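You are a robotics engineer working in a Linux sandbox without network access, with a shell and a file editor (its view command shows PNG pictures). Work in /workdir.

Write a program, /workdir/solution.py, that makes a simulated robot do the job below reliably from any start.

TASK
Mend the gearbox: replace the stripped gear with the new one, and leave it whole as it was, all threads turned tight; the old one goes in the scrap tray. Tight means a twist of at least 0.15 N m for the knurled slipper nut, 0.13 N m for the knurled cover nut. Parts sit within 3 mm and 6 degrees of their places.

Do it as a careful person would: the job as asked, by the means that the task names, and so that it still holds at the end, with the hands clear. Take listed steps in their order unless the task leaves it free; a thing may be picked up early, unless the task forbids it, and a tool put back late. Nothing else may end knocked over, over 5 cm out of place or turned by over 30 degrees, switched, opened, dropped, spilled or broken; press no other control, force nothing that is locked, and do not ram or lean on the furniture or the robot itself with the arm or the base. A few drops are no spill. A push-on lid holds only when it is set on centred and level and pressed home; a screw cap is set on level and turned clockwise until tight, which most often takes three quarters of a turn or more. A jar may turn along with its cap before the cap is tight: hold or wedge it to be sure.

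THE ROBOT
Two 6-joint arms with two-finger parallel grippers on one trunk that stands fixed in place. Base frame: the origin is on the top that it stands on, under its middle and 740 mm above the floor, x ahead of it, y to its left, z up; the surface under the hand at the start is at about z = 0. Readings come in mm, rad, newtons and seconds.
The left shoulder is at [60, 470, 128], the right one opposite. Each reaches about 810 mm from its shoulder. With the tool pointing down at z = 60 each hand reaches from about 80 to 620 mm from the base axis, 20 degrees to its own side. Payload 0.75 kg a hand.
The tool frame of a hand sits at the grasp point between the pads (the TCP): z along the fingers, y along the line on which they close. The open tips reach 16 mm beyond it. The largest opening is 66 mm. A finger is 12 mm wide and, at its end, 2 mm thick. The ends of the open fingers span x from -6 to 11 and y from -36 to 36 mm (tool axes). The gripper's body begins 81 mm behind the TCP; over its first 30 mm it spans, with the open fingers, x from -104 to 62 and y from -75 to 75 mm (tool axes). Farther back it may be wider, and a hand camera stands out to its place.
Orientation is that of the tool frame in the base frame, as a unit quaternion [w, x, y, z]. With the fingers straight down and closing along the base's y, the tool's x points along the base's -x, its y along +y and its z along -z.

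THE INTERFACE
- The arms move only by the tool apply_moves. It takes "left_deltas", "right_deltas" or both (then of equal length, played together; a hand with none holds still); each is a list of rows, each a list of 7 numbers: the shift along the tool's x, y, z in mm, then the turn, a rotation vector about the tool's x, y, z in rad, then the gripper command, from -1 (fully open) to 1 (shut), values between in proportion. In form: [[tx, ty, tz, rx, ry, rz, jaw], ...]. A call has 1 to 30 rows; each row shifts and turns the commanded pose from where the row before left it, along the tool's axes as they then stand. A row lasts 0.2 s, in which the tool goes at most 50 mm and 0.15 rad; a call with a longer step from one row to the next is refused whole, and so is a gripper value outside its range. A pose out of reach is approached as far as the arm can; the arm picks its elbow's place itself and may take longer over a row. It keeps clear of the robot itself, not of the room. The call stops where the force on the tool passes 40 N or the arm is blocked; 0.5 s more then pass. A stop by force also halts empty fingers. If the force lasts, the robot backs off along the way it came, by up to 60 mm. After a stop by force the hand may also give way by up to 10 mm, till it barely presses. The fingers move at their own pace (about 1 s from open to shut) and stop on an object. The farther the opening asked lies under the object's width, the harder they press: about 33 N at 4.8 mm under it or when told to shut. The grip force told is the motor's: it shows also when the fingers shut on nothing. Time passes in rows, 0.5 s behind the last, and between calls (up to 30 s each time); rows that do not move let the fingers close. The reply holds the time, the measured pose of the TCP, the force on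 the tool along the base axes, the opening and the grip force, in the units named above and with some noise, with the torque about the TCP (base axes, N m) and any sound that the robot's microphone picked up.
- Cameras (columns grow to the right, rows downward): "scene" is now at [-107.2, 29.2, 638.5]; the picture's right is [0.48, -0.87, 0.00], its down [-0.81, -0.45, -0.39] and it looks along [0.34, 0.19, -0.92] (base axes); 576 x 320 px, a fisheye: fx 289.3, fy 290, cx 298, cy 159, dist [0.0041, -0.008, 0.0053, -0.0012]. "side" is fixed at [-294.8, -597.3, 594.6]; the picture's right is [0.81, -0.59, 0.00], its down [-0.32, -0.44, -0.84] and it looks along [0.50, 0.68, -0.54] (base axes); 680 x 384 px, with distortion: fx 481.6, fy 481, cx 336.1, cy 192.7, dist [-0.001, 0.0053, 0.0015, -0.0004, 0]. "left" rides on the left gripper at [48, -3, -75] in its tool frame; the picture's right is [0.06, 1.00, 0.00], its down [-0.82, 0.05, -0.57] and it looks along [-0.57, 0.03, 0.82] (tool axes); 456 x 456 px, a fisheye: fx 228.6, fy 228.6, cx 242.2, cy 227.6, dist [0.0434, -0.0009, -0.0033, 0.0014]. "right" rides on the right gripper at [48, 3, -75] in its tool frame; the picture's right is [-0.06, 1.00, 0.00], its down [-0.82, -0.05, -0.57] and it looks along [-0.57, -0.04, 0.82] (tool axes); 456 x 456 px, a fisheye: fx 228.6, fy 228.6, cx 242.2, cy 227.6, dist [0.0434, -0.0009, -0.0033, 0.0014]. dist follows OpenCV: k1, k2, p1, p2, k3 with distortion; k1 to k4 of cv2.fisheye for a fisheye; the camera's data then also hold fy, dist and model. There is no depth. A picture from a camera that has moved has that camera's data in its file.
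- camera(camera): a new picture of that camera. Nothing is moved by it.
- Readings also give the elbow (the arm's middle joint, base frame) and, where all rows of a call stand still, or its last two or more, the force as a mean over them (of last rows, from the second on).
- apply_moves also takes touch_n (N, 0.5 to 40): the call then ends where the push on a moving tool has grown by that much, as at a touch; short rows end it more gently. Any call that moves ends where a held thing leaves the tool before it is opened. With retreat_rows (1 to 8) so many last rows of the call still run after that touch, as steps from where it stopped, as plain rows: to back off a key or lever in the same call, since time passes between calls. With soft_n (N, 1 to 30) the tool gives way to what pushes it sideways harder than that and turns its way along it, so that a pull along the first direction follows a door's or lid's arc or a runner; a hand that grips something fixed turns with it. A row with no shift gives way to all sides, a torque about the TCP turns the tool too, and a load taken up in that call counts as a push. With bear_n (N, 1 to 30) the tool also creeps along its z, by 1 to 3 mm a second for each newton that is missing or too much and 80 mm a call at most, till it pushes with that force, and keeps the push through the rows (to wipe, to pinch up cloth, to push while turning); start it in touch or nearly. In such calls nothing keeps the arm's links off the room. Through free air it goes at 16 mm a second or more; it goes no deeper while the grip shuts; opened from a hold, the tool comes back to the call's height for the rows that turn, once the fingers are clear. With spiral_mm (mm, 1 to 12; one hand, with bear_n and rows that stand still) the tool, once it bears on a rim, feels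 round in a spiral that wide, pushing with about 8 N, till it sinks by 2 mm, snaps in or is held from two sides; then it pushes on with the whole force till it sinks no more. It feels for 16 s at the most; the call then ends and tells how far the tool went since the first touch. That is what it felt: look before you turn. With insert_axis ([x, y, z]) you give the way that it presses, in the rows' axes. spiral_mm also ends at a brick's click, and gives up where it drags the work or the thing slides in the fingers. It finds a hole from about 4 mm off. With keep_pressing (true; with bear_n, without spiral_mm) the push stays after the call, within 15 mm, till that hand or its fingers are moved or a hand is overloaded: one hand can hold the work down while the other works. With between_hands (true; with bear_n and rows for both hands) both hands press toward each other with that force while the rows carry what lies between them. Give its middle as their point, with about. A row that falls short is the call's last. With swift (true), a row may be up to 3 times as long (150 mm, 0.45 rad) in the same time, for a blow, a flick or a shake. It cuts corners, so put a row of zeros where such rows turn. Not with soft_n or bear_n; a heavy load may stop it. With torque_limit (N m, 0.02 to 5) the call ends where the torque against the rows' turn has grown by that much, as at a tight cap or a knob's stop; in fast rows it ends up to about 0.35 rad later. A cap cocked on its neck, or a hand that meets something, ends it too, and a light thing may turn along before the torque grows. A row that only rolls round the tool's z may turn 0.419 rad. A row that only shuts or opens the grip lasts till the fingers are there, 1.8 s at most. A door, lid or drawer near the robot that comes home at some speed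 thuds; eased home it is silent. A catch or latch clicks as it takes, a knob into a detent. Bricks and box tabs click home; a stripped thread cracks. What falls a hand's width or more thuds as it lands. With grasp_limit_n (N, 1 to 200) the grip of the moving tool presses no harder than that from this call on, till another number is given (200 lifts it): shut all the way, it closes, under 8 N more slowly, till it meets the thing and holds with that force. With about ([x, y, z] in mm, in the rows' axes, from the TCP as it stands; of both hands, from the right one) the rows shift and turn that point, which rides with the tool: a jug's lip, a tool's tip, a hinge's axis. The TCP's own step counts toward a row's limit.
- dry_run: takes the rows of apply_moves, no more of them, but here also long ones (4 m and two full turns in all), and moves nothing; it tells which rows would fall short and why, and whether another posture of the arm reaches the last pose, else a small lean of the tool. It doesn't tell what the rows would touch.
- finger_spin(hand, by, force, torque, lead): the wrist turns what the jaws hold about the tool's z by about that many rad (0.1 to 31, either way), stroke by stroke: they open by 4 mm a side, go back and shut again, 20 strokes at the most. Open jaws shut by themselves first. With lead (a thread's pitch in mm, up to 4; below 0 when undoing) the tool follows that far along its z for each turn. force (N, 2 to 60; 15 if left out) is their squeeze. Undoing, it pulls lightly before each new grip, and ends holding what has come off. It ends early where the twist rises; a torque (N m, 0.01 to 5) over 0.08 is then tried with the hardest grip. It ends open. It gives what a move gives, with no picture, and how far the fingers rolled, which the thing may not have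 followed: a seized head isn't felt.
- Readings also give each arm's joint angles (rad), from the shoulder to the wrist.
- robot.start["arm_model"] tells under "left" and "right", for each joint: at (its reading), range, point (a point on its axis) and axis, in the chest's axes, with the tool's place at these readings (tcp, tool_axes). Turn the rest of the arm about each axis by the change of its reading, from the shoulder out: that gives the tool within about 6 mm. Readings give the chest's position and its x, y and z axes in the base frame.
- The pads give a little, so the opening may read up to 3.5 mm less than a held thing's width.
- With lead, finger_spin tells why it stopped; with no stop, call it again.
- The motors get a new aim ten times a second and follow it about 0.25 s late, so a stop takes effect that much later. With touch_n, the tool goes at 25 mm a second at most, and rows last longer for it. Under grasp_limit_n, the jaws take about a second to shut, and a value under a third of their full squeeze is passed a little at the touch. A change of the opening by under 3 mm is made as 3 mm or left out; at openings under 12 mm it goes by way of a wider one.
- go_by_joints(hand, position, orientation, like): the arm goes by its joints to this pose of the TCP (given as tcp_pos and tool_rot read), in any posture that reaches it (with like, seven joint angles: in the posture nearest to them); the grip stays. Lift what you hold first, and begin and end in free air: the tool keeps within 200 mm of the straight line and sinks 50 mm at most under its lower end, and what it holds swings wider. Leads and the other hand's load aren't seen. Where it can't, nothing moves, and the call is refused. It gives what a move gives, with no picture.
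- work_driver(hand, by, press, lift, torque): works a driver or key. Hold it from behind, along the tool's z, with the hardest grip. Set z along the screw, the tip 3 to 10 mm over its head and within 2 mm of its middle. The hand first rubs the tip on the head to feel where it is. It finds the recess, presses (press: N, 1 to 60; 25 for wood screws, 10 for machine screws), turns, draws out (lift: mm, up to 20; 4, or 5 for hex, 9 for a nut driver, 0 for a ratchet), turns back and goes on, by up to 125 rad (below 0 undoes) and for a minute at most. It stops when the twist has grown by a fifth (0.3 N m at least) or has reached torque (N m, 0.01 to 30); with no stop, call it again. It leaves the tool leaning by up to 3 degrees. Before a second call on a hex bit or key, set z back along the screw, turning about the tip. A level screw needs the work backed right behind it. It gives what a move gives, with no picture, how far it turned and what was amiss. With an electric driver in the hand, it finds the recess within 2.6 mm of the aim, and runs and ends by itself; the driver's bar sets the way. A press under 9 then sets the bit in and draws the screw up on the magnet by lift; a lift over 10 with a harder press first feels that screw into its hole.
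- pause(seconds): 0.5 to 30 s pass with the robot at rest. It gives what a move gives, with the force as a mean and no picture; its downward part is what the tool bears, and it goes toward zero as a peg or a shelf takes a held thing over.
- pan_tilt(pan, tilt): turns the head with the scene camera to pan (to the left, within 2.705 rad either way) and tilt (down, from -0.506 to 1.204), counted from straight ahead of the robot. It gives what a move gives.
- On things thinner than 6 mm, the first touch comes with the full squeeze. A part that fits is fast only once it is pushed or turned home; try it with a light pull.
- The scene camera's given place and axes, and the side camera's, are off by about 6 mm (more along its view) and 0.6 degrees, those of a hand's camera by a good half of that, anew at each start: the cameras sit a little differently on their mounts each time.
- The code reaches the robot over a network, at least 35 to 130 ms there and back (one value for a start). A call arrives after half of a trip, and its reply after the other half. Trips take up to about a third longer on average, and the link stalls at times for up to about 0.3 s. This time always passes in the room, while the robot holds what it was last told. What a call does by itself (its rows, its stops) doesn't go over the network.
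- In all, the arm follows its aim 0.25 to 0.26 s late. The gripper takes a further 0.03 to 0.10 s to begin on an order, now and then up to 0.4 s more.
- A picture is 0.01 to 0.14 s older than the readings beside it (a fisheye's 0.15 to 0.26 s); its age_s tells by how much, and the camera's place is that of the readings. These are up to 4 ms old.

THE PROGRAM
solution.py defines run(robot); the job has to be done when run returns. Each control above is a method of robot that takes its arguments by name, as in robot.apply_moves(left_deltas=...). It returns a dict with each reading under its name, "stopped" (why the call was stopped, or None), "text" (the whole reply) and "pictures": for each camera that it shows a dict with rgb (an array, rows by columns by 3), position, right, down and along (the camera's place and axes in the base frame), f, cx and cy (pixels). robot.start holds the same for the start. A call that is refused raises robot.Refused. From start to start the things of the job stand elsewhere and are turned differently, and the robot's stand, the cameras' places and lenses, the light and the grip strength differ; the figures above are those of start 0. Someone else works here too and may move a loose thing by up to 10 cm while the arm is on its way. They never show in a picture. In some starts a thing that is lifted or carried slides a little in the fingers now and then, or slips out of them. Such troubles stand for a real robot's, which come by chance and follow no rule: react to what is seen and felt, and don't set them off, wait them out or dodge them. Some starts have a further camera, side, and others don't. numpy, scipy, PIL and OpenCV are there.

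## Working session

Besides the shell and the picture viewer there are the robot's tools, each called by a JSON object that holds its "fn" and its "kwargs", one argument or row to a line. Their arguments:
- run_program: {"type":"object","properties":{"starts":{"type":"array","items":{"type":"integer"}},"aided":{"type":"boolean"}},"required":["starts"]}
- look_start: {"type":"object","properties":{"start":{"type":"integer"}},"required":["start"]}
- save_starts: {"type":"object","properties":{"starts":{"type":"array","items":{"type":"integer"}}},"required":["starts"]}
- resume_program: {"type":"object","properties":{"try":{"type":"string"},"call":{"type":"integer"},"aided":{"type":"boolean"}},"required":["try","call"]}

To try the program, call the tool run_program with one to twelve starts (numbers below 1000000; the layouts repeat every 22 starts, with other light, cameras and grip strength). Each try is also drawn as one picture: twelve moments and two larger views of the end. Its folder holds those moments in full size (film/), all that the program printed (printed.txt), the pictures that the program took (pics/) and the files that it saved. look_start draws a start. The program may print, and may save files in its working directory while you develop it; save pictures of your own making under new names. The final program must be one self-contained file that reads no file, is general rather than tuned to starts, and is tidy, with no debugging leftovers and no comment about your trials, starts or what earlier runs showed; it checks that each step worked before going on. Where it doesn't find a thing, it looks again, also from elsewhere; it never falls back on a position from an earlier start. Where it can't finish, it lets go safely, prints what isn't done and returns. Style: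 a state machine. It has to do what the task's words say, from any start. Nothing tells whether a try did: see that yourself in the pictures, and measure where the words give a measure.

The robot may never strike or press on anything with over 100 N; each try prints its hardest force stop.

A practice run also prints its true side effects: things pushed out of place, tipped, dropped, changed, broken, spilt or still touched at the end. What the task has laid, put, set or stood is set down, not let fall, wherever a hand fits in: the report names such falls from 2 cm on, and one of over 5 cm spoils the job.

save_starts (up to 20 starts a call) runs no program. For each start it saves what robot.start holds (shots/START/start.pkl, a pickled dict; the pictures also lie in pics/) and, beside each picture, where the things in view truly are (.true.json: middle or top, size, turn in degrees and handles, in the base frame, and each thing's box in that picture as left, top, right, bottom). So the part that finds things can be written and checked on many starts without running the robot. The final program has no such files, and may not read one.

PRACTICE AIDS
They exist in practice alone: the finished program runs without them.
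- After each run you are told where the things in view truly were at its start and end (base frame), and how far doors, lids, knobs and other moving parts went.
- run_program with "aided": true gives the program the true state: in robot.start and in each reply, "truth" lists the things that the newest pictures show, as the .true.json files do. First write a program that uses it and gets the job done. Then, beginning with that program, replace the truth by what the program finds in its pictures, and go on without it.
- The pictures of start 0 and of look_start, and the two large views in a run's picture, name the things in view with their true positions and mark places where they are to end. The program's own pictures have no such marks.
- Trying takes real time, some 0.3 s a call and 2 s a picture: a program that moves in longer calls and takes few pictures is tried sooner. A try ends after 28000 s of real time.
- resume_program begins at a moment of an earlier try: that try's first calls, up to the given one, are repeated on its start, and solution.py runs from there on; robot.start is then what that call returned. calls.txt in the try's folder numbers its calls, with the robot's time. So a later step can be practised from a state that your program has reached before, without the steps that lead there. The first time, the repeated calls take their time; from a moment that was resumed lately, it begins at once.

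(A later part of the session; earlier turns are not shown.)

```bash
cd /workdir/dev; cat src/30_vision.py
```

```text
# ---------------------------------------------------------------- pictures

FINGER = np.array([[12.4, 18.6, -38], [4.85, 2, 0], [4.85, 0, 0], [-4.85, 0, 0], [-21.6, 4.6, -46]])


def finger_outline(gap, side):
    return (FINGER + (0, gap / 2, 0)) * (1, side, 1)


def off_tint(rgb, tint):
    """How far colours are from a tint, which strong light makes paler."""
    seen, own = rgb / np.sum(rgb, -1, keepdims=True) - 1 / 3, np.divide(tint, sum(tint)) - 1 / 3
    share = np.clip(seen @ own / (own @ own), 0.6, 1.4)
    return np.linalg.norm(seen - np.multiply.outer(share, own), axis=-1)


class Shot:
    """A picture, with the camera's pose and colour channels in which the things stand out."""

    def __init__(self, picture):
        self.rgb = picture['rgb']
        self.focal = np.array([picture['f'], picture.get('fy', picture['f'])])
        self.centre = np.array([picture['cx'], picture['cy']])
        self.dist = picture['dist']
        axes = np.array([picture['right'], picture['down'], picture['along']], float).T
        self.camera = Pose(picture['position'], nearest_rotation(axes))
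        self.size = np.array(self.rgb.shape[1::-1])
        self.masked = np.zeros(self.rgb.shape[:2], np.uint8)
        self.channels = {}

    def channel(self, name):
        if name.startswith('not '):
            return -self.channel(name[4:])
        if name not in self.channels:
            r, g, b = np.moveaxis(self.rgb.astype(np.float32), 2, 0)
            grey = (r + g + b) / 3
            self.channels[name] = {
                'R': lambda: np.log(r + 30), 'G': lambda: np.log(g + 30), 'B': lambda: np.log(b + 30),
                'light': lambda: np.log(grey + 12),
                'dark': lambda: -np.log(grey + 12),
                'black': lambda: -grey / 100,
                'blue': lambda: (b - r) / (grey + 25),
                'yellow': lambda: (r - b) / (grey + 25) * 1.3,
                'red': lambda: (r - g) / (grey + 25),
                'green': lambda: (g - (r + b) / 2) / (grey + 25) * 1.5}[name]()
        return self.channels[name]

    def slopes(self, name):
        if (name, 'slopes') not in self.channels:
            clear = self.masked == 0
            clear[[0, -1]] = clear[:, [0, -1]] = False
            self.channels[name, 'slopes'] = [gaussian_filter(self.channel(name), 1.6, order=order) * clear
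                                             for order in ((0, 1), (1, 0))]
        return self.channels[name, 'slopes']

    def colour(self, pixels):
        """The median colour at those of the pixels that are in view."""
        index = np.round(pixels[self.shows(pixels)]).astype(int)
        return np.median(self.rgb[index[:, 1], index[:, 0]], 0) + 1.0 if len(index) else np.ones(3)

    def lens(self, points):
        """Pixels of points given in the camera's axes."""
        radius = np.hypot(points[..., 0], points[..., 1]) + 1e-9
        angle = np.arctan2(radius, points[..., 2])
        bent = angle * np.polyval([*self.dist[::-1], 1], angle ** 2)
        return points[..., :2] * (bent / radius)[..., None] * self.focal + self.centre

    def project(self, points):
        return self.lens(self.camera.inv()(points))

    def mask_hand(self, mount, gap):
        """Mask what the fingers and the lens's rim hide."""
        width, height = self.size
        rows, columns = np.mgrid[:height, :width]
        masked = (np.hypot(columns - self.centre[0], rows - self.centre[1]) > 255) | (rows > 385)
        masked = masked.astype(np.uint8)
        for side, border in ((-1, 0), (1, width)):
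            corners = finger_outline(gap, side)
            corners[4] += (corners[4] - corners[3]) * 0.15
            dense = np.vstack([np.linspace(a, b, 6) for a, b in zip(corners, corners[1:])])
            line = self.lens(mount.inv()(dense))
            polygon = np.vstack([[border, line[0, 1] - 10], line, [line[-1, 0], height], [border, height]])
            cv2.fillPoly(masked, [np.round(polygon).astype(np.int32)], 1)
        self.masked = cv2.dilate(masked, cv2.getStructuringElement(cv2.MORPH_ELLIPSE, (7, 7)))

    def shows(self, pixels):
        inside = np.all((pixels > 5) & (pixels < self.size - 6), axis=-1)
        index = np.clip(np.round(pixels).astype(int), 0, self.size - 1)
        return inside & (self.masked[index[..., 1], index[..., 0]] == 0)

    def find_edges(self, channel, pixels, normals, reach):
        """The steepest fall of the channel along each normal: its pixel and a weight."""
        reach = np.reshape(reach, (-1, 1))
        steps = np.arange(-np.ceil(reach.max()) - 2, np.ceil(reach.max()) + 2.01, 0.5)
        across = normals[:, ::-1] * (-1, 1)
        grid = (pixels[:, None, None] + normals[:, None, None] * steps[:, None, None]
                + across[:, None, None] * np.array([-1.2, 0, 1.2])[:, None])
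        falls = []
        for name in ('R', 'G', 'B') if channel == 'any' else (channel,):
            values = map_coordinates(self.channel(name), [grid[..., 1], grid[..., 0]], order=1, mode='nearest')
            falls.append(-2 * gaussian_filter1d(values.mean(2), 1.6, axis=1, order=1, mode='nearest'))
        fall = np.sqrt(np.mean(np.square(falls), 0)) if channel == 'any' else falls[0]
        peak = (fall >= np.roll(fall, 1, 1)) & (fall >= np.roll(fall, -1, 1)) & (np.abs(steps) <= reach)
        score = np.minimum(fall, 0.25) * peak * np.exp(-0.6 * (steps / reach) ** 2)
        best, row = np.clip(score.argmax(1), 1, len(steps) - 2), np.arange(len(pixels))
        before, top, after = fall[row, best - 1], fall[row, best], fall[row, best + 1]
        finer = np.clip(0.5 * (before - after) / np.minimum(before - 2 * top + after, -1e-9), -1, 1)
        found = pixels + normals * (steps[best] + finer / 2)[:, None]
        return found, np.clip((top - 0.012) / 0.04, 0, 1) * peak[row, best]


class Prism:
    """An upright convex piece of a thing. Its rim is looked for as a fall of one channel outward.

    rim: 'outline' (far top and near foot), 'top', 'far', 'near' or None. A hole hides nothing.
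    rough: how far teeth or coils stray from the rim.
    """

    def __init__(self, outline, foot, top, channel=None, rim=None, solid=True, rough=0.0):
        self.points, self.normals = outline
        self.foot, self.top, self.channel, self.rim, self.solid, self.rough = foot, top, channel, rim, solid, rough
        self.faces = np.vstack([np.c_[self.normals, np.zeros(len(self.normals))], UP, -UP])
        self.depths = np.r_[(self.points * self.normals).sum(1), top, -foot]

    def edge(self, eye):
        """Rim points that are seen from the eye, their outward normals and their tangents."""
        near = ((eye[:2] - self.points) * self.normals).sum(1) > 0
        z = np.where(near & (self.rim != 'top'), self.foot, self.top)
        keep = {'far': ~near, 'near': near}.get(self.rim, np.ones(len(z), bool))
        return np.c_[self.points, z][keep], self.faces[:-2][keep], np.cross(UP, self.faces[:-2][keep])

    def distance(self, points):
        return (points @ self.faces.T - self.depths).max(-1)

    def hides(self, eye, points, margin):
        room = self.depths + margin - self.faces @ eye
        rate = (points - eye) @ self.faces.T
        with np.errstate(all='ignore'):
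            at = room / rate
        enter = np.maximum(np.where(rate < 0, at, 0).max(1), 0)
        leave = np.where(rate > 0, at, 1).min(1)
        return enter < np.minimum(leave, 1 - (2 * margin + 0.5) / np.linalg.norm(points - eye, axis=1))


class Easel(Prism):
    """The leaflet: a sheet that leans back from the front edge of its base, which shows from behind."""

    def __init__(self, from_behind=False, width=420.0, depth=193.0, height=265.0, lean=30 * DEG):
        super().__init__(rectangle(width, depth), 0, height, 'any' if from_behind else 'light', 'outline')
        side, back, slope = np.eye(3)[0], np.eye(3)[1], np.array([0, np.sin(lean), np.cos(lean)])
        front, up = -back * depth / 2, slope * height / slope[2]
        across, along = np.linspace(-0.47, 0.47, 20)[:, None] * width * side, np.linspace(0.05, 0.95, 12)[:, None]
        runs = [(front + across, -slope, side), (front + up + across, slope, side)]
        runs += [(front + along * up + out * width / 2, out, slope) for out in (side, -side)]
        if from_behind:
            runs += [(across - front, back, side)]
            runs += [(front + along * depth * back + out * width / 2, out, back) for out in (side, -side)]
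        self.border = [np.vstack([np.broadcast_to(run[i], run[0].shape) for run in runs]) for i in range(3)]
        face = np.cross(side, slope)
        self.faces, self.depths = np.vstack([self.faces, face]), np.r_[self.depths, face @ front]

    def edge(self, eye):
        return self.border


def circle(radius, x=0.0, y=0.0, count=36):
    around = (np.arange(count) + 0.5) * 2 * np.pi / count
    normals = np.c_[np.cos(around), np.sin(around)]
    return normals * radius + (x, y), normals


def rectangle(length, width, corner=0.0, x=0.0):
    points, normals = [], []
    for side in (1, -1):
        for along in np.linspace(-0.47, 0.47, 16):
            points.append((x + along * (length - 2 * corner), side * width / 2))
            normals.append((0.0, side))
        for along in np.linspace(-0.45, 0.45, 10):
            points.append((x + side * length / 2, along * (width - 2 * corner)))
            normals.append((side, 0.0))
    return np.array(points), np.array(normals)


def egg(x0, r0, x1, r1):
    """The hull of two circles on the x axis."""
    split = np.arccos((r0 - r1) / (x1 - x0))
    large, small = np.linspace(split, 2 * np.pi - split, 26), np.linspace(-split, split, 10)
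    around = np.r_[large, small, [split] * 9, [-split] * 9]
    share = np.r_[[0] * 26, [1] * 10, np.linspace(0.1, 0.9, 9), np.linspace(0.1, 0.9, 9)]
    normals = np.c_[np.cos(around), np.sin(around)]
    return normals * (r0 + (r1 - r0) * share)[:, None] + np.c_[x0 + (x1 - x0) * share, 0 * share], normals


def hidden(shot, points, things):
    """Which of the points lie behind one of the things, each a model and its pose."""
    behind = np.zeros(len(points), bool)
    for model, place in things:
        back = place.inv()
        for prism in model:
            if prism.solid:
                behind |= prism.hides(back(shot.camera.p), back(points), 1.2)
    return behind


class Edges:
    """Rim points of a model as a shot should show them, and where it does show them."""

    def __init__(self, shot, model, pose, others=()):
        self.shot = shot
        to_camera = shot.camera.inv() * pose
        eye = to_camera.inv().p
        found, channels, rough = [np.zeros((3, 0, 3))], [], []
        for prism in model:
            if prism.rim is None:
                continue
            edge = np.array(prism.edge(eye))
            seen = shot.shows(shot.lens(to_camera(edge[0])))
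            for other in model:
                if other is not prism and other.solid and seen.any():
                    seen &= ~other.hides(eye, edge[0], 0.6)
            found.append(edge[:, seen & ~hidden(shot, pose(edge[0]), others)])
            channels += [prism.channel] * found[-1].shape[1]
            rough += [prism.rough] * found[-1].shape[1]
        (self.points, outward, tangents), self.channels = np.concatenate(found, 1), np.array(channels)
        self.pixels = shot.lens(to_camera(self.points))
        along = shot.lens(to_camera(self.points + 0.2 * tangents)) - self.pixels
        out = shot.lens(to_camera(self.points + 0.2 * outward)) - self.pixels
        self.normals = along[:, ::-1] * (1, -1) / np.linalg.norm(along, axis=1)[:, None]
        scale = (self.normals * out).sum(1) / 0.2
        self.normals *= np.sign(scale)[:, None]
        self.slack = np.abs(scale) * rough
        self.found, self.weights = self.pixels.copy(), np.zeros(len(self.points))

    def match(self, reach):
        for channel in set(self.channels):
            own = self.channels == channel
            self.found[own], self.weights[own] = self.shot.find_edges(
                channel, self.pixels[own], self.normals[own], reach + self.slack[own])
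        return self

    def misses(self, to_camera):
        return ((self.shot.lens(to_camera(self.points)) - self.found) * self.normals).sum(1)

    def scores(self, pixels):
        """How well the picture's edges back each of many sets of pixels for the points."""
        index = np.clip(np.round(pixels).astype(int), 0, self.shot.size - 1)
        total = np.zeros(len(pixels))
        for channel in set(self.channels):
            own = self.channels == channel
            x, y = index[:, own, 0], index[:, own, 1]
            dx, dy = self.shot.slopes('light' if channel == 'any' else channel)
            fall = -dx[y, x] * self.normals[own, 0] - dy[y, x] * self.normals[own, 1]
            total += np.clip(np.abs(fall) if channel == 'any' else fall, 0, 0.06).sum(1)
        return total


class Fit:
    """The pose of a model that best matches a shot, near a guess.

    spread: how far each of the six freedoms may be off the guess (mm, rad; in the base axes).
    """

    def __init__(self, shot, model, guess, spread, others=(), reaches=(6, 4, 2.5, 2)):
        spread, state, back = np.asarray(spread, float), np.zeros(6), shot.camera.inv()
        self.pose, self.good, self.count = guess, 0, 0
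        for reach in reaches:
            edges = self.edges = Edges(shot, model, self.pose, others).match(reach)
            if len(edges.points) < 6:
                return
            for _ in range(4):
                def misses(x):
                    return edges.misses(back * guess.nudged(x * spread))
                miss = misses(state)
                slope = np.stack([(misses(state + unit) - miss) / 1e-3 for unit in np.eye(6) * 1e-3], 1)
                scatter = 0.25 * reach + edges.slack / 2
                weight = edges.weights / (scatter ** 2 + miss ** 2) / 4
                information = slope.T @ (slope * weight[:, None]) + np.eye(6)
                state = state - np.linalg.solve(information, slope.T @ (weight * miss) + state)
            self.pose = guess.nudged(state * spread)
        self.backed = (np.abs(edges.misses(back * self.pose)) < 0.9 + edges.slack) & (edges.weights > 0.3)
        self.good, self.count = int(self.backed.sum()), len(edges.points)

    @property
    def share(self):
        return self.good / max(self.count, 1)

    def has_tint(self, channel, tint):
        """Whether the picture has that colour just inside the rims that were found in the channel."""
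        edges = self.edges
        inside = edges.found - edges.normals * (3 + edges.slack[:, None])
        return off_tint(edges.shot.colour(inside[self.backed & (edges.channels == channel)]), tint) < 0.09


def search(shot, model, guesses, shift, step, others=(), count=1):
    """The best few poses on a level grid about each of the guesses."""
    shifts = np.arange(-(shift // step), shift // step + 1) * step
    shifts = np.array([(x, y, 0) for x in shifts for y in shifts])
    scores = np.zeros((len(guesses), len(shifts)))
    for guess, row in zip(guesses, scores):
        edges = Edges(shot, model, guess, others)
        row += edges.scores(shot.project(guess(edges.points) + shifts[:, None]))
    places, best = np.array([guess.p for guess in guesses])[:, None] + shifts, []
    for _ in range(count):
        i, j = np.unravel_index(scores.argmax(), scores.shape)
        best.append(guesses[i].shifted(shifts[j]))
        scores[np.linalg.norm(places - places[i, j], axis=-1) < 4 * step] = -1
    return best


def locate(shot, model, guesses, shift, spread, others=()):
    """The fit from the first of the guesses, unless a search within the shift of them all finds a better one."""
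    fit = Fit(shot, model, guesses[0], spread, others)
    if fit.share > 0.8:
        return fit
    found = Fit(shot, model, search(shot, model, guesses, shift, max(1, shift / 8), others)[0], spread, others)
    return found if found.good > fit.good + 2 else fit


def angles(span, step):
    """Angles of up to span degrees either way, the smallest first."""
    return np.array(sorted(np.arange(-(span // step), span // step + 1) * step * DEG, key=abs))


def turns(pose, span, step):
    return [pose.turned(angle, pose.p) for angle in angles(span, step)]


def fit_fingers(shots, mount):
    """The camera's pose from the fingertips, by the fingers' outlines in shots with their gaps."""
    spread = np.array([4, 4, 5] + [0.35 * DEG] * 3)

    def samples(gap):
        points, tangents = [], []
        for side in (1, -1):
            corners = finger_outline(gap, side)
            for i, shares in ((0, np.linspace(0.2, 0.9, 10)), (2, np.linspace(0.25, 0.8, 5)),
                              (3, np.linspace(0.06, 1, 14))):
                run = corners[i + 1] - corners[i]
                points.append(corners[i] + run * shares[:, None])
                tangents.append(np.tile(run * side, (len(shares), 1)))
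        return np.vstack(points), np.vstack(tangents)

    def outline(shot, gap, camera):
        points, tangents = samples(gap)
        pixels = shot.lens(camera.inv()(points))
        along = shot.lens(camera.inv()(points + 0.01 * tangents)) - pixels
        return points, pixels, along[:, ::-1] * (-1, 1) / np.linalg.norm(along, axis=1)[:, None]

    grid = np.mgrid[-8:8.1:1, -8:8.1:1, -14:14.1:2].reshape(3, -1).T @ mount.R.T
    total = 0
    for shot, gap in shots[:3]:
        points, _, normals = outline(shot, gap, mount)
        pixels = shot.lens(mount.inv()(points - grid[:, None]))
        dark = shot.channel('black')
        inner, outer = (map_coordinates(dark, (pixels + s * normals)[..., ::-1].transpose(2, 0, 1), order=1)
                        for s in (-2, 2))
        total = total + np.clip(inner - outer, 0, 0.5).sum(1)
    state = np.r_[grid[total.argmax()], 0, 0, 0] / spread
    for reach in (4, 2, 2):
        matches = []
        for shot, gap in shots:
            points, pixels, normals = outline(shot, gap, mount.nudged(state * spread))
            matches.append((shot, points, normals, *shot.find_edges('black', pixels, normals, reach)))

        def misses(x):
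            back = mount.nudged(x * spread).inv()
            return np.concatenate([((shot.lens(back(points)) - found) * normals).sum(1) * weights
                                   for shot, points, normals, found, weights in matches] + [0.3 * x])
        state = least_squares(misses, state, loss='cauchy', f_scale=0.25 * reach).x
    return mount.nudged(state * spread)
```

```bash
cd /workdir/dev; cat src/50_survey.py src/60_plan.py
```

```text
# ---------------------------------------------------------------- finding the things

def find_things(shot, models):
    """Rough poses of the tray, the board, the gearbox and the leaflet from a scene picture."""
    def find(name, guesses, shift, share, model=None):
        model, fits = model or models[name], []
        for rough in search(shot, model, guesses, shift, 7, count=4):
            start = search(shot, model, turns(rough, 6, 1.5), 9, 3)[0]
            fits.append(Fit(shot, model, start, [6, 6, 3, 0.01, 0.01, 0.06], reaches=(4, 2.5, 2)))
        fit = max(fits, key=lambda fit: fit.good)
        if fit.share < share or fit.good < 25:
            raise Trouble(f'the {name} is not in view')
        return Pose.upright(*fit.pose.p[:2], 0, fit.pose.yaw)

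    table = [pose for x in (150, 380) for y in (-300, -100, 100, 300) for pose in turns(Pose((x, y, 0)), 90, 9)]
    tray, board = find('tray', table, 119, 0.6), find('board', table, 119, 0.6)
    row = tray.p - board.p
    row = Pose.upright(*(board.p + row / 2)[:2], 0, np.arctan2(row[1], row[0]))
    behind = row * Pose((0, 245, 0))
    easel = [Easel(from_behind=behind.inv()(shot.camera.p)[1] > 0)]
    return {'tray': tray, 'board': board, 'gearbox': find('gearbox', turns(row, 180, 6), 126, 0.45),
            'leaflet': find('leaflet', turns(behind, 27, 3), 140, 0.4, easel)}


# ---------------------------------------------------------------- calibration

class Survey:
    """Finds the arms' joint offsets and the fixed things' places from many hand pictures."""

    def __init__(self, arms, places, models):
        self.arms, self.places, self.models = arms, places, models
        self.first = dict(places)
        self.views = []

    def add(self, arm, shot):
        rough = sum(view[0] is arm for view in self.views) < 2
        self.views.append((arm, arm.q.copy(), shot, {}))
        for name, model in self.models.items():
            guess = self.places[name]
            others = [(self.models[n], self.places[n]) for n in self.models if n != name]
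            if len(Edges(shot, model, guess, others).points) < 30:
                continue
            start = search(shot, model, turns(guess, 9 if rough else 5, 1.5), 45 if rough else 18, 3, others)[0]
            fit = Fit(shot, model, start, [6, 6, 12] + [4 * DEG] * 3, others, (8, 5, 3, 2))
            if fit.share > 0.55 and fit.good > 22:
                self.views[-1][3][name] = fit.edges
        self.solve()
        return bool(self.views[-1][3])

    def refine(self):
        for arm, q, shot, seen in self.views:
            shot.camera = arm.pose_at(q) * arm.mount
            for name in seen:
                others = [(self.models[n], self.places[n]) for n in self.models if n != name]
                seen[name] = Edges(shot, self.models[name], self.places[name], others).match(3)
        return self.solve()

    def solve(self):
        names = list(self.places)

        def unpack(x):
            offsets = {arm: x[6 * i:6 * i + 6] / 100 for i, arm in enumerate(self.arms)}
            rest = x[6 * len(self.arms):].reshape(-1, 3)
            return offsets, {name: self.first[name].nudged(np.array([dx, dy, 0, 0, 0, turn / 100]))
                             for name, (dx, dy, turn) in zip(names, rest)}

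        def misses(x):
            offsets, places = unpack(x)
            parts = [x / prior]
            for arm, q, _, seen in self.views:
                back = (arm.chain(q + offsets[arm])[0] * TIP * arm.mount).inv()
                parts += [edges.misses(back * places[name]) * edges.weights / 3 for name, edges in seen.items()]
            return np.concatenate(parts)

        prior = np.array([3, 3, 3, 10, 10, 10] * len(self.arms) + [30, 30, 15] * len(names), float)
        x = np.concatenate([arm.offset * 100 for arm in self.arms]
                           + [self.first[n].step_to(self.places[n])[[0, 1, 5]] * (1, 1, 100) for n in names])
        result = least_squares(misses, x, loss='soft_l1', f_scale=0.4, max_nfev=12)
        offsets, places = unpack(result.x)
        self.places.update(places)
        for arm in self.arms:
            arm.offset = offsets[arm]
        return 3 * np.median(np.abs(result.fun[len(x):])) if len(result.fun) > len(x) else np.inf


# ---------------------------------------------------------------- planning

# The yaw of a grip counts from the gearbox's. From there the hand can turn a nut clockwise by the span.
Grip = namedtuple('Grip', 'arm yaw lean span', defaults=[0.0])
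LEANS = np.array([0, 3, -3, 6, -6, 9, -9, 12, -12, 15, -15, 19, -19, 24, -24, 29, -29, 35, -35]) * DEG
YAWS = np.array(sorted(range(-165, 181, 15), key=abs)) * DEG
MOST_ROLL = 2.75
TRAVEL_HEIGHT = 155.0
LINK_RADIUS = 16.0
MAST = [Prism(circle(55, 16, count=12), 0, 60), Prism(circle(32, 0, count=12), 0, 330)]
ARM_FOOT = [Prism(circle(116, count=16), 0, 45)]
NEAREST_SPOT = 215.0    # from a shoulder; any nearer, the arm is too stiff to feel the table
SLABS = {'gearbox': [Prism(rectangle(175, 101, x=-3), 0, 10)], 'board': [Prism(rectangle(181, 121), 0, 14)],
         'tray': [Prism(rectangle(150, 110), 0, 28)]}
HAND_BODY = np.vstack([np.mgrid[-107:60:10j, -75:75:9j, -97:-127:2j].reshape(3, -1).T,
                       np.mgrid[25:65:3j, -22:22:3j, -76:-76:1j].reshape(3, -1).T])


def hand_points(gap):
    """Points on the outside of the hand, from the fingertips."""
    fingers = [(x, side * (gap / 2 + 2 + 0.44 * up), -up) for up in (0, 6, 12, 20, 28, 36, 50, 65, 80)
               for x in (4.85 + 0.2 * up, 0, -4.85 - 0.36 * up) for side in (1, -1)]
    return np.vstack([fingers, HAND_BODY])


def outline_points(part):
    return np.vstack([np.c_[prism.points, np.full(len(prism.points), z)]
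                      for prism in part.model[:2] for z in (prism.foot, prism.top)])


def distances(points, things):
    """How far each point is from the nearest of the things, each a model and its pose."""
    return np.min([prism.distance(place.inv()(points)) for model, place in things for prism in model], 0)


def clearance(points, things):
    return distances(points, things).min()


class Bench:
    """Where the things stand, and which grips, ways and free spots that leaves."""

    def __init__(self, arms, parts):
        self.arms, self.parts, self.places = arms, parts, {}
        self.shunned = []       # spots where something was in the way

    def mount(self, part, z=None):
        """The part's pose on its shaft or stud, with its foot at a height or where it now is."""
        return self.places['gearbox'] * Pose((part.x, 0, part.seat + part.rise if z is None else z))

    def in_tray(self, pose):
        return np.all(np.abs(self.places['tray'].inv()(pose.p)) < (50, 30, 12))

    def taken(self, point):
        """Whether one of the loose parts lies at the point."""
        return any(part.where == 'loose' and length(part.pose.p - point) < 12 for part in self.parts)

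    def mounted(self, but=None):
        return [(part.model, self.mount(part)) for part in self.parts if part.where == 'mounted' and part is not but]

    def gearbox_model(self):
        """The gearbox with the large parts that are now on it."""
        cover = self.parts[1]
        return THINGS['gearbox'] if cover.where == 'mounted' else CASE + FITTINGS

    def tall(self):
        return [(LEAFLET, self.places['leaflet']), (MAST, Pose())]

    def things(self, but=None, on=None):
        """All that stands on the table, but one part and the thing that it lies on."""
        things = [(model, self.places[name]) for name, model in SLABS.items() if name != on]
        things += [(part.model, part.pose) for part in self.parts if part.where == 'loose' and part is not but]
        things += [([Prism(circle(25, count=8), 0, 20)], spot) for spot in self.shunned]
        things += [(ARM_FOOT, Pose.upright(*arm.shoulder[:2])) for arm in self.arms]
        return things + [(CASE[1:] + FITTINGS, self.places['gearbox'])] + self.mounted(but) + self.tall()

    def support(self, point):
        """The name and the height of what a part lies on at a point."""
        for name, z in (('tray', TRAY_FLOOR), ('board', BOARD_TOP), ('gearbox', 10.0)):
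            if clearance(np.array([[*point[:2], 1]]), [(SLABS[name], self.places[name])]) < 0:
                return name, z
        return 'table', 0.0

    def links_clear(self, arm, path, room):
        """Whether the arm's links keep off the leaflet along a path of joint readings."""
        return clearance(np.vstack([arm.links(q) for q in path]), self.tall()[:1]) > room

    def suits(self, arm, pose, gap, things, room, spare=6.0):
        """Whether the hand gets to the pose with room to spare."""
        if arm.spare(pose) < spare or abs(arm.roll(pose)) > MOST_ROLL:
            return False
        points = pose(hand_points(gap))
        if clearance(points, things) < room or clearance(points, self.tall()) < 15:
            return False
        q = arm.solve(pose)
        return q is not None and self.links_clear(arm, [q], LINK_RADIUS + 10)

    def route(self, arm, target, height, part=None):
        """Joint readings that lead to the target: up to the height at least, across and down."""
        points = hand_points(arm.gap)
        if part is not None:
            points = np.vstack([points, part.held(outline_points(part))])
        away = self.places['leaflet'].R[:, 1] * -60
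        for z, detour in product((height, 200, 250, 295), (False, True)):
            z = max(z, height)
            ends = [arm.at_height(max(z, arm.pose.p[2] - 60)), arm.at_height(max(z, target.p[2]), target)]
            if detour:
                between = (ends[0].p + ends[1].p) / 2 + away
                ends.insert(1, Pose(between, grip_axes(arm.bearing(between) + arm.roll(target))))
            poses = arm.line(ends + [target], 30)
            if min(clearance(pose(points), self.tall()) for pose in poses) > 8:
                with suppress(Trouble):
                    path = arm.track(poses)
                    if self.links_clear(arm, path, LINK_RADIUS + 2):
                        return path
        raise Trouble(f'the {arm.side} hand has no free way to {np.round(target.p)}')

    def beside(self, part):
        """What the fingers have to keep off when they are on the part in the gearbox."""
        if part.x:
            return [([self.parts[1].model[1]], self.mount(self.parts[1], self.parts[1].seat))]
        return [(FITTINGS[1:], self.places['gearbox'])]

    def viewpoint(self, arm, point, z, yaw=0.0, lean=0.0):
        """A pose of the hand at a height, as nearly over the point as is safe."""
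        axes, shifts = grip_axes(arm.bearing(point) + yaw, lean), np.mgrid[-240:241:12, -240:241:12].reshape(2, -1).T
        for shift in sorted(shifts, key=length):
            pose = Pose([*(point[:2] + shift), z], axes)
            if self.suits(arm, pose, WIDEST, self.things(), 30, 20):
                return pose
        raise Trouble(f'the {arm.side} hand cannot look at {np.round(point)}')

    def stroke(self, part, arm, lean):
        """The grip at the counterclockwise end of the longest span through which the hand can turn a nut."""
        best, run = Grip(arm, 0, lean), 0
        for yaw in arm.bearing(self.mount(part).p) + np.arange(0.05 - MOST_ROLL, MOST_ROLL, 0.1):
            pose = part.grasp(self.mount(part, part.seat), yaw, lean)
            fits = (arm.spare(pose.shifted(UP * (part.clear - part.seat))) > 0
                    and self.suits(arm, pose, part.opening, self.beside(part), 1.5))
            run = run + 1 if fits else 0
            if 0.1 * (run - 1) > best.span:
                best = Grip(arm, yaw - self.places['gearbox'].yaw, lean, 0.1 * (run - 1))
        return best

    def strokes(self, part, working):
        """Grips that turn the nut, the best first: a long span and little lean."""
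        def cost(grip):
            return 0.13 * abs(grip.lean) / DEG + 0.4 * (grip.arm is not working) + max(0, 3.5 - grip.span)
        found = []
        for lean in LEANS:
            found += [grip for grip in (self.stroke(part, arm, lean) for arm in self.arms) if grip.span > 0.65]
            found.sort(key=cost)
            while found and cost(found[0]) <= 0.13 * abs(lean) / DEG:
                yield found.pop(0)
        yield from found

    def mount_grips(self, part, working):
        """Grips that lift the part off the gearbox or set it on, the best first."""
        box, options = self.places['gearbox'], []
        for arm, lean, yaw in product(self.arms, LEANS, YAWS):
            poses = [part.grasp(self.mount(part, z), box.yaw + yaw, lean) for z in (part.seat, part.clear)]
            spare = min(arm.spare(pose) for pose in poses)
            if spare > 6 and (part.round or abs(np.cos(yaw)) < 0.72):
                cost = abs(lean) / DEG + 2.5 * (arm is not working) + 0.2 * max(0, 16 - spare)
                cost += 1.5 * (1 - np.cos(yaw)) if part.round else 10 * np.cos(yaw) ** 2
                cost += 3 * max(0, abs(arm.roll(poses[0])) - 2)
                options.append((cost, Grip(arm, yaw, lean), poses))
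        for _, grip, poses in sorted(options, key=lambda option: option[0]):
            if all(self.suits(grip.arm, pose, part.opening, self.beside(part), 3) for pose in poses):
                yield grip

    def table_yaw(self, part, at, grip, room=6.0, spare=6.0):
        """The hand's yaw at which the grip takes the part where it stands, or None."""
        arm, things = grip.arm, self.things(part, self.support(at.p)[0])
        for yaw in arm.bearing(at.p) + YAWS[:-1] if part.round else [at.yaw + grip.yaw]:
            pose = part.grasp(at, yaw, grip.lean)
            if (arm.spare(pose.shifted(UP * (part.clear - at.p[2]))) > spare
                    and self.suits(arm, pose, part.opening, things, room, spare)):
                return yaw
        return None

    def grips(self, part, at, working):
        """Grips on the part where it stands at a pose, or in the gearbox without one; the best first."""
        if at is None:
            return (self.strokes if part.thread else self.mount_grips)(part, working)
        arms = sorted(self.arms, key=lambda arm: arm is not working)
        options = (Grip(arm, yaw, lean) for lean, arm, yaw in product(LEANS, arms, YAWS[:1] if part.round else YAWS))
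        return (grip for grip in options if self.table_yaw(part, at, grip) is not None)

    def free_spot(self, part, grips):
        """The nearest pose on the table where the part is clear of all else and in reach of the grips, or None."""
        box, things, outline = self.places['gearbox'], self.things(part), outline_points(part)
        spots = np.mgrid[110:521:14, -364:365:14, 0:1].reshape(3, -1).T
        leaflet = self.places['leaflet'].inv()(spots)
        spots = spots[(leaflet[:, 1] < -100) | (np.abs(leaflet[:, 0]) > 230) & (leaflet[:, 1] < 40)]
        spots = spots[distances(spots + UP, things) > 20 + min(part.radius, 33)]
        spots = [spot for spot in spots if all(length((spot - arm.shoulder)[:2]) > NEAREST_SPOT for arm in self.arms)]
        for spot in sorted(spots, key=lambda spot: length(spot - box.p) + 0.3 * length(spot - grips[0].arm.shoulder)):
            for yaw in [0] if part.round else box.yaw + np.array([0, 1, -1, 2, -2, 3, -3, 4]) * 45 * DEG:
                at = Pose.upright(*spot, yaw)
                if (clearance(at(outline), things) > 20
                        and all(self.table_yaw(part, at, grip, 10, 15) is not None for grip in grips)):
                    return at
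        return None

    def in_the_tray(self):
        return self.places['tray'].shifted(UP * TRAY_FLOOR)

    def plan(self, part, goal, working):
        """The grip that takes the part toward its goal and, if it has to stop on the table, the one that goes on."""
        source = part.pose if part.where == 'loose' else None
        target = self.in_the_tray() if goal == 'tray' else None
        if goal == 'table':
            pairs = ((grip, grip) for grip in self.grips(part, source, working))
        else:
            first, second = (source, target) if source is None else (target, source)
            for grip in self.grips(part, first, working):
                if self.table_yaw(part, second, grip) is not None:
                    return grip, None
            pairs = product(*(islice(self.grips(part, at, working), 8) for at in (source, target)))
        for pair in pairs:
            if self.free_spot(part, pair):
                return pair
        raise Trouble('no hand can take it there')
```

```bash
cd /workdir/dev; cat devlib.py harness.py inject.py x3.py lib.py build.sh lg.sh; cat fv.py pv.py
```

```text
# ---- development helpers
import pickle, os, time
np.set_printoptions(linewidth=200, suppress=True, precision=2)
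class Proxy:
    def __init__(s, robot):
        s.r = robot; s.start = robot.start; s.Refused = robot.Refused; s.n = 0; s.log = [('start', {}, robot.start)]; s.truth = {}; s.note(robot.start)
    def note(s, r):
        for t in r.get('truth', []) or []:
            if 'centre' in t: s.truth[t['name']] = t
    def __getattr__(s, name):
        def call(**k):
            r = getattr(s.r, name)(**k); s.n += 1; s.note(r)
            s.log.append((name, k, {a: b for a, b in r.items() if a != 'pictures'}))
            if r.get('stopped') or 'out of reach' in r['text'] or 'sound' in r['text']: L('  !!', s.n, name, r.get('stopped'), [l for l in r['text'].split('\n') if not l.startswith(('left', 'right', 'chest', 'head', 'time'))])
            return r
        return call
class Pk(pickle.Pickler):
    def persistent_id(s, o): return 'robot' if isinstance(o, Proxy) else None
    def reducer_override(s, o):
        if isinstance(o, type) and o.__module__ == Pose.__module__: return (eval, ('__import__("builtins").CLS["%s"]' % o.__name__,))
        return NotImplemented
def dump(o, fn):
    with open(fn, 'wb') as f: Pk(f).dump(o)
def undump(fn, robot=None):
    import builtins; builtins.CLS = globals()
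    class Up(pickle.Unpickler):
        def persistent_load(s, i): return robot
    return Up(open(fn, 'rb')).load()
def overlay(shot, edges, sc=2):
    im = cv2.resize(shot.rgb, None, fx=sc, fy=sc, interpolation=cv2.INTER_CUBIC)
    for e in edges:
        for u, f, w in zip(e.pixels, e.found, e.weights):
            cv2.circle(im, tuple(((u + .5) * sc * 16 - 8).astype(int)), 17, (0, 255, 0) if w > .3 and np.linalg.norm(u - f) < .9 else (255, 0, 255), -1, cv2.LINE_AA, 4)
    return im
def saveim(fn, im): cv2.imwrite(fn, np.ascontiguousarray(im[..., ::-1]))
def tpose(t, dx=0): 
    return Pose.upright(*t['centre'][:2], 0, t['yaw'] * DEG) * Pose((dx, 0, 0))


# ---- development harness
import glob, sys, traceback
TN = {'cover nut': 'knurled cover nut', 'cover': 'clutch cover', 'slipper nut': 'knurled slipper nut', 'collar': 'spring collar', 'spring': 'slipper spring'}
H = type('H', (), dict(fits=[], tag='', job=None, f=None, notes=[]))
def L(*a):
    print(f'{H.robot.n:4d}', *a, file=H.f, flush=True)
def now(): return next(r['time'] for _, _, r in H.robot.log[::-1] if 'time' in r)
def r1(v): return '[' + ' '.join(f'{x:.1f}' for x in np.ravel(v)) + ']'
def tru(name):
    t = H.robot.truth.get(TN.get(name, name))
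    return f"T{[round(v) for v in t['centre'][:2]]} y{t['yaw']:.0f} t{t.get('tilt')} z{t.get('foot_top_z')}" if t else ''
def wrapm(cls, name, after, before=None):
    old = getattr(cls, name)
    def new(s, *a, **k):
        tag, H.tag = H.tag, name; n0 = len(H.fits); b = before(s, *a, **k) if before else None
        try: r = old(s, *a, **k)
        except Exception as e:
            L('    !', name, e, [(f['good'], f['count']) for f in H.fits[n0:]][:8]); raise
        finally: H.tag = tag
        try: after(s, r, b, H.fits[n0:], *a, **k)
        except Exception as e: L('    LOGERR', name, repr(e))
        return r
    setattr(cls, name, new)
_Fit = Fit.__init__
def _fit(s, shot, model, guess, spread, others=(), reaches=(6, 4, 2.5, 2)):
    _Fit(s, shot, model, guess, spread, others, reaches)
    if hasattr(shot, 'n'): H.fits.append(dict(n=shot.n, side=shot.side, gap=shot.gap, mount=shot.mount, q=shot.q, tag=H.tag, camera=shot.camera, model=model, guess=guess, spread=spread, others=others, reaches=reaches, pose=s.pose, good=s.good, count=s.count, part=H.job.part and H.job.part.name, truth=dict(H.robot.truth)))
Fit.__init__ = _fit
def _look(a, shot, b, fits):
    shot.n, shot.side, shot.gap, shot.mount, shot.q = H.robot.n, a.side, a.gap, a.mount, a.q.copy()
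wrapm(Arm, 'look', _look)
gc = lambda fits: ' '.join(f"{f['good']}/{f['count']}" for f in fits)
D6 = np.array([1, 1, 1, 57.3, 57.3, 57.3])
wrapm(Job, 'sight_gearbox', lambda s, r, b, f, *a: L('    box', gc(f), r1((b.step_to(s.bench.places['gearbox']) * D6)[[0, 1, 5]]), f"z{s.bench.places['gearbox'].p[2]:.1f}", tru('gearbox case')[:18]), lambda s, *a: s.bench.places['gearbox'])
wrapm(Job, 'sight_tray', lambda s, r, b, f, *a: L('    tray', gc(f), r1((b.step_to(s.bench.places['tray']) * D6)[[0, 1, 5]])), lambda s, *a: s.bench.places['tray'])
wrapm(Job, 'sight_loose', lambda s, r, b, f, p, sh: L('    loose', gc(f), r1((b.step_to(p.pose) * D6)[[0, 1, 5]]), r1(p.pose.p), tru(p.name)), lambda s, p, sh: p.pose)
wrapm(Job, 'sight_held', lambda s, r, b, f, sh, p: L('    held', gc(f), r1(b.step_to(p.held)[:3]), r1(p.held.p), f"tilt {max(f, key=lambda f: f['good'])['pose'].tilt / DEG:.1f} gap {s.arm.gap} foot {s.foot(p):.1f}", 'ASKEW' * bool(p.askew), tru(p.name)), lambda s, sh, p: p.held)
wrapm(Job, 'seen_rise', lambda s, r, b, f, sh, p: L('    rise', gc(f), r if r is None else round(r, 1), tru(p.name)))
wrapm(Job, 'turn_nut', lambda s, r, b, f, p, a, *x, **k: L(f'    turn {r:.2f} rise {p.rise:.2f} twist {s.arm.twist:.2f} gap {s.arm.gap} grip {s.arm.reply[s.arm.side + "_finger_force"]}', s.arm.reply[s.arm.side + '_force'], 'stall' * bool(s.arm.stalled)))
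wrapm(Job, 'grasp', lambda s, r, b, f, p, t, *a: L('    grasp miss', r1((t.step_to(s.arm.pose) * D6)), 'gap', s.arm.gap, s.arm.reply[s.arm.side + '_finger_force']))
_wring = Arm.wring
def _w(a, *x):
    out = []
    try:
        for t in _wring(a, *x): out.append(t); yield t
    finally:
        L('    wring', np.round(out, 2), 'gap', a.gap); H.best = max([H.best] + list(np.convolve([0, 0] + out, np.ones(3) / 3, 'valid')))
Arm.wring = _w; H.best = 0
def _tg(s, r, b, f, p):
    L('    tighten', r, round(H.best, 3), tru(p.name), tru('gearbox case')); H.notes.append(f'{p.name[:3]} {H.best:.2f}'); H.best = 0
wrapm(Job, 'tighten', _tg)
def _press(a, r, b, f, d):
    p = H.job.held_part(); x = ''
    if p: x = f'foot {H.job.foot(p):.1f} off ' + r1((a.pose * p.held).p[:2] - H.job.bench.mount(p).p[:2])
    L(f'    press {d:.1f} -> {r:.1f}', x, a.reply[a.side + '_force'])
wrapm(Arm, 'press', _press)
def _tint(s, r, b, f, ch, t):
    if H.job.ck[0] == 'find' and not r: return
    e = s.edges; seen = e.shot.colour((e.found - e.normals * (3 + e.slack[:, None]))[s.backed & (e.channels == ch)]); t = np.array(t)
    L('      tint', seen, round(off_tint(seen, t), 3))
wrapm(Fit, 'has_tint', _tint)
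wrapm(Survey, 'add', lambda s, r, b, f, a, sh: L('    view', a.side, gc(f), r1(a.offset / DEG)))
wrapm(Survey, 'refine', lambda s, r, b, f: L('    refine', round(r, 2), [r1(a.offset / DEG) for a in s.arms]))
def _state(name):
    old = getattr(Job, name)
    def new(s):
        if name != 'decide':
            p = s.part; L(f'== {name}', p and p.name, f't={now():.0f}')
            if not H.depth:
                s.ck = (name, H.robot.n); os.makedirs('ck', exist_ok=True)
                for a in s.arms: a.reply = {k: v for k, v in a.reply.items() if k != 'pictures'}
                tr_, s.trouble = s.trouble, (Moved('x') if isinstance(s.trouble, Moved) else None)
                dump(s, f'ck/{H.robot.n:04d}_{name}.pkl'); s.trouble = tr_
        H.depth += 1
        try: return old(s)
        except Trouble as e: L('  TROUBLE', e); raise
        finally:
            H.depth -= 1; p = s.part
            if name in ('unscrew', 'take_off', 'pick_up') and p.grip: L('    grip', p.grip.arm.side, r1([p.grip.yaw / DEG, p.grip.lean / DEG, p.grip.span]), 'onward', bool(p.onward))
            if name == 'survey' and H.robot.truth:
                for k, n, dx in (('gearbox', 'gearbox case', 3), ('board', 'ribbed board', 0), ('tray', 'scrap tray', 0), ('leaflet', 'leaflet', 0)):
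                    if n in H.robot.truth and k in s.bench.places: L('   ', k, r1((tpose(H.robot.truth[n], dx).step_to(s.bench.places[k]) * D6)[[0, 1, 5]]))
            if name != 'decide':
                dump(H.fits, 'fits.pkl')
                if name in STOP_AFTER or (name, p and p.name) in STOP_AFTER: raise SystemExit
    setattr(Job, name, new)
STOP_AFTER = ()
for _n in 'survey look_round decide unscrew take_off set_down find pick_up put_on screw_on inspect finish recover give_up'.split(): _state(_n)
def run(robot):
    H.robot = robot = Proxy(robot); H.f = open('log.txt', 'w'); H.depth = 0; state = 'survey'; t0 = time.process_time()
    if robot.start['time'] > 0:
        H.job = job = undump(RESUME, robot); state, robot.n = job.ck
        for a in job.arms: a.read(robot.start)
        fresh = {p.name: p for p in make_parts()}
        for p in job.parts:
            for k in ('model', 'width', 'pinch', 'face', 'seat', 'tint', 'gates', 'thread'): setattr(p, k, getattr(fresh[p.name], k))
    else: H.job = job = Job(robot)
    try: job.run(state)
    except SystemExit: pass
    except Exception: print(traceback.format_exc()[-120:]); L(traceback.format_exc())
    pickle.dump(robot.log[1:], open('calls.pkl', 'wb'))
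    print('END', robot.n, 'calls', round(now()), 's, cpu', round(time.process_time() - t0), H.notes)


# ---- development: emulated slips
import random
DROP = dict(p=1.0, left=99, states=('set_down',))
def _travel(s, target):
    part, arm = s.held_part(), s.arm
    if not hasattr(H, 'rng'): H.rng = random.Random(str(H.robot.start['left_tcp_pos']))
    if part is None or s.ck[0] not in DROP['states'] or DROP['left'] <= 0 or getattr(part, 'drops', 0) >= DROP.get('each', 1) or H.rng.random() > DROP['p']: return _travel0(s, target)
    follow = arm.follow
    def cut(path, free=True, **o):
        k = H.rng.randrange(max(1, len(path) - 1)); H.slip = (k, 1 - 2 * (arm.gap + 8) / WIDEST); at = arm.pose_at(path[min(k, len(path) - 1)]) * part.held
        del arm.follow; follow(path[:k + 2]); H.slip = None; part.drops = getattr(part, 'drops', 0) + 1; DROP['left'] -= 1
        over = [n for n, m in (('box', (CASE[1:] + FITTINGS, s.bench.places['gearbox'])), *((n, (SLABS[n], s.bench.places[n])) for n in SLABS), *((p.name, (p.model, p.pose)) for p in s.parts if p.where == 'loose')) if min(clearance(np.array([[*at.p[:2], z]]), [m]) for z in (2, 30, 62)) < part.radius + 12]
        arm.open(part.opening); L('  DROP', part.name, f'row {k}/{len(path)} at', r1(at.p), over, tru(part.name)); H.dropped = (at, over)
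        raise Trouble('the held thing left the tool')
    arm.follow = cut
    try: _travel0(s, target)
    finally: arm.__dict__.pop('follow', None)
_travel0 = Job.travel; Job.travel = _travel; H.slip = None
_ga = Proxy.__getattr__
def _getattr(s, name):
    call = _ga(s, name)
    def new(**k):
        if name == 'apply_moves' and H.slip:
            for key in k:
                if key.endswith('deltas'): k[key] = [r[:6] + [float(np.clip(H.slip[1], -1, 1))] if i >= H.slip[0] else r for i, r in enumerate(k[key])]
        return call(**k)
    return new
Proxy.__getattr__ = _getattr

H.data = []; _find0 = Job.find
def _find(s):
    part, bench = s.part, s.bench
    if not hasattr(H, 'dropped'): return _find0(s)
    last = part.pose.p; arm = s.arm; shots = []
    def views(point, yaws, z):
        for yaw in yaws:
            arm.open(WIDEST); back = rot(UP * (arm.bearing(point) + yaw))[:, 0] * 45
            with suppress(Trouble):
                s.travel(bench.viewpoint(arm, point - back, z, yaw)); sh = arm.look()
                shots.append(dict(n=sh.n, side=sh.side, gap=sh.gap, mount=sh.mount, camera=sh.camera, z=z))
    views(last, (0, 1.6, -1.6), 160)
    t = H.robot.truth.get(TN.get(part.name, part.name)); c = np.array(t['centre'])
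    if length((c - bench.places['gearbox'].p)[:2]) > 130: views(c, (0, 1.4), 70)
    t = H.robot.truth.get(TN.get(part.name, part.name)); at, over = H.dropped
    H.data.append(dict(part=part.name, last=last, at=at, over=over, shots=shots, truth=t, all=dict(H.robot.truth), places=dict(bench.places), loose={p.name: p.pose for p in s.parts if p.where == 'loose'}, mounted=[p.name for p in s.parts if p.where == 'mounted'])); dump(H.data, 'drops.pkl')
    L('  LANDED', part.name, t['centre'], 'tilt', t.get('tilt'), t.get('foot_top_z'), 'dist', round(length((c - at.p)[:2])))
    del H.dropped
    if part is s.old_gear: raise SystemExit
    if length((c - bench.mount(part).p)[:2]) < 5 and t.get('tilt') < 10:
        part.where, part.askew = 'mounted', False; part.rise = part.free_rise if part.thread else 0
    else: part.where, part.askew, part.pose = 'loose', False, Pose.upright(*c[:2], 0, t['yaw'] * DEG)
    return 'decide'
Job.find = _find; _state('find')
Job.give_up = lambda s: None

def _pu(s): raise SystemExit
Job.pick_up = _pu
import glob
_g = globals()
for _f in sorted(glob.glob('/workdir/dev/src/*.py')) + ['/workdir/dev/devlib.py']: exec(compile(open(_f).read(), _f, 'exec'), _g)
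#!/bin/bash
# build.sh extra files...
cd /workdir/dev; cat src/*.py "$@" > /workdir/solution.py
#!/bin/bash
# lg.sh run from to
awk -v a=$2 -v b=$3 '$1>=a && $1<=b' /workdir/runs/$1/log.txt | grep -v -E "${4:-NOMATCH}" | tr -s ' ' | cut -c1-${W:-150}
"""load(run) -> fits with shots"""
exec(open('/workdir/dev/lib.py').read())
import json, sys
Prism.rough = 0.0
from PIL import Image
_shots = {}
_pics = {}
def pics(run):
    if run not in _pics:
        c = pickle.load(open(f'/workdir/runs/{run}/calls.pkl', 'rb')); n0 = int(open(f'/workdir/runs/{run}/log.txt').read().split()[0])
        fs = sorted(glob.glob(f'/workdir/runs/{run}/pics/*.png'), key=lambda b: int(os.path.basename(b).split('_')[0]))
        ns = [n0 + i + 1 for i, (n, k, r) in enumerate(c) if n == 'camera']; _pics[run] = dict(zip(ns[::-1], fs[::-1]))
    return _pics[run]
def shot_of(run, f):
    key = (run, f['n'])
    if key not in _shots:
        base = pics(run)[f['n']]
        j = json.load(open(base[:-4] + '.json')); j['rgb'] = np.array(Image.open(base).convert('RGB'))
        s = Shot(j); s.camera = f['camera']; s.mask_hand(f['mount'], f['gap']); s.n = f['n']
        if len(_shots) > 60: _shots.clear()
        _shots[key] = s
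    return _shots[key]
def load(run): return undump(f'/workdir/runs/{run}/fits.pkl')
def crop(shot, fit, size=None, out=330, label=''):
    e = fit.edges; lo, hi = e.pixels.min(0) - 14, e.pixels.max(0) + 14; c = (lo + hi) / 2; r = size or (hi - lo).max() / 2
    sc = out / (2 * r); M = np.array([[sc, 0, (r - c[0]) * sc], [0, sc, (r - c[1]) * sc]])
    im = cv2.warpAffine(shot.rgb, M, (out, out), flags=cv2.INTER_CUBIC)
    px = shot.project(fit.pose(e.points)); ok = fit.backed
    for u, g in zip(px, ok): cv2.circle(im, tuple(((u - c + r) * sc * 16).astype(int)), 20, (0, 255, 0) if g else (255, 0, 255), -1, cv2.LINE_AA, 4)
    cv2.putText(im, f'{label} {fit.good}/{fit.count}', (3, 12), 0, .42, (255, 255, 0), 1, cv2.LINE_AA)
    return im
def grid(ims, cols=4, fn='/tmp/s.png'):
    ims = ims + [ims[0] * 0] * (-len(ims) % cols); saveim(fn, np.vstack([np.hstack(ims[i:i + cols]) for i in range(0, len(ims), cols)]))
def refit(run, f, model=None): return Fit(shot_of(run, f), model or f['model'], f['guess'], f['spread'], f['others'], f['reaches'])
if __name__ == '__main__':
    ims = []
    for a in sys.argv[1:]:
        run, ns = a.split(':'); F = load(run)
        for n in ns.split(','):
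            n, _, k = n.partition('.'); f = [f for f in F if f['n'] == int(n)][int(k or 0)]
            ims.append(crop(shot_of(run, f), refit(run, f), label=f"{run[4:]} {n} {f['tag']}"))
    grid(ims)
"""pv.py run:n,n ... raw pictures side by side -> /tmp/s.png"""
exec(open('/workdir/dev/fv.py').read().split("if __name__")[0])
ims = []
for a in sys.argv[1:]:
    run, ns = a.split(':')
    for n in ns.split(','):
        im = np.array(Image.open(pics(run)[int(n)]).convert('RGB')); im = np.ascontiguousarray(cv2.resize(im, (456, 456)) if im.shape[0] != 456 else im)
        cv2.putText(im, f'{run[4:]} {n}', (150, 440), 0, .5, (255, 255, 0), 1, cv2.LINE_AA); ims.append(im)
grid(ims, 3)
```

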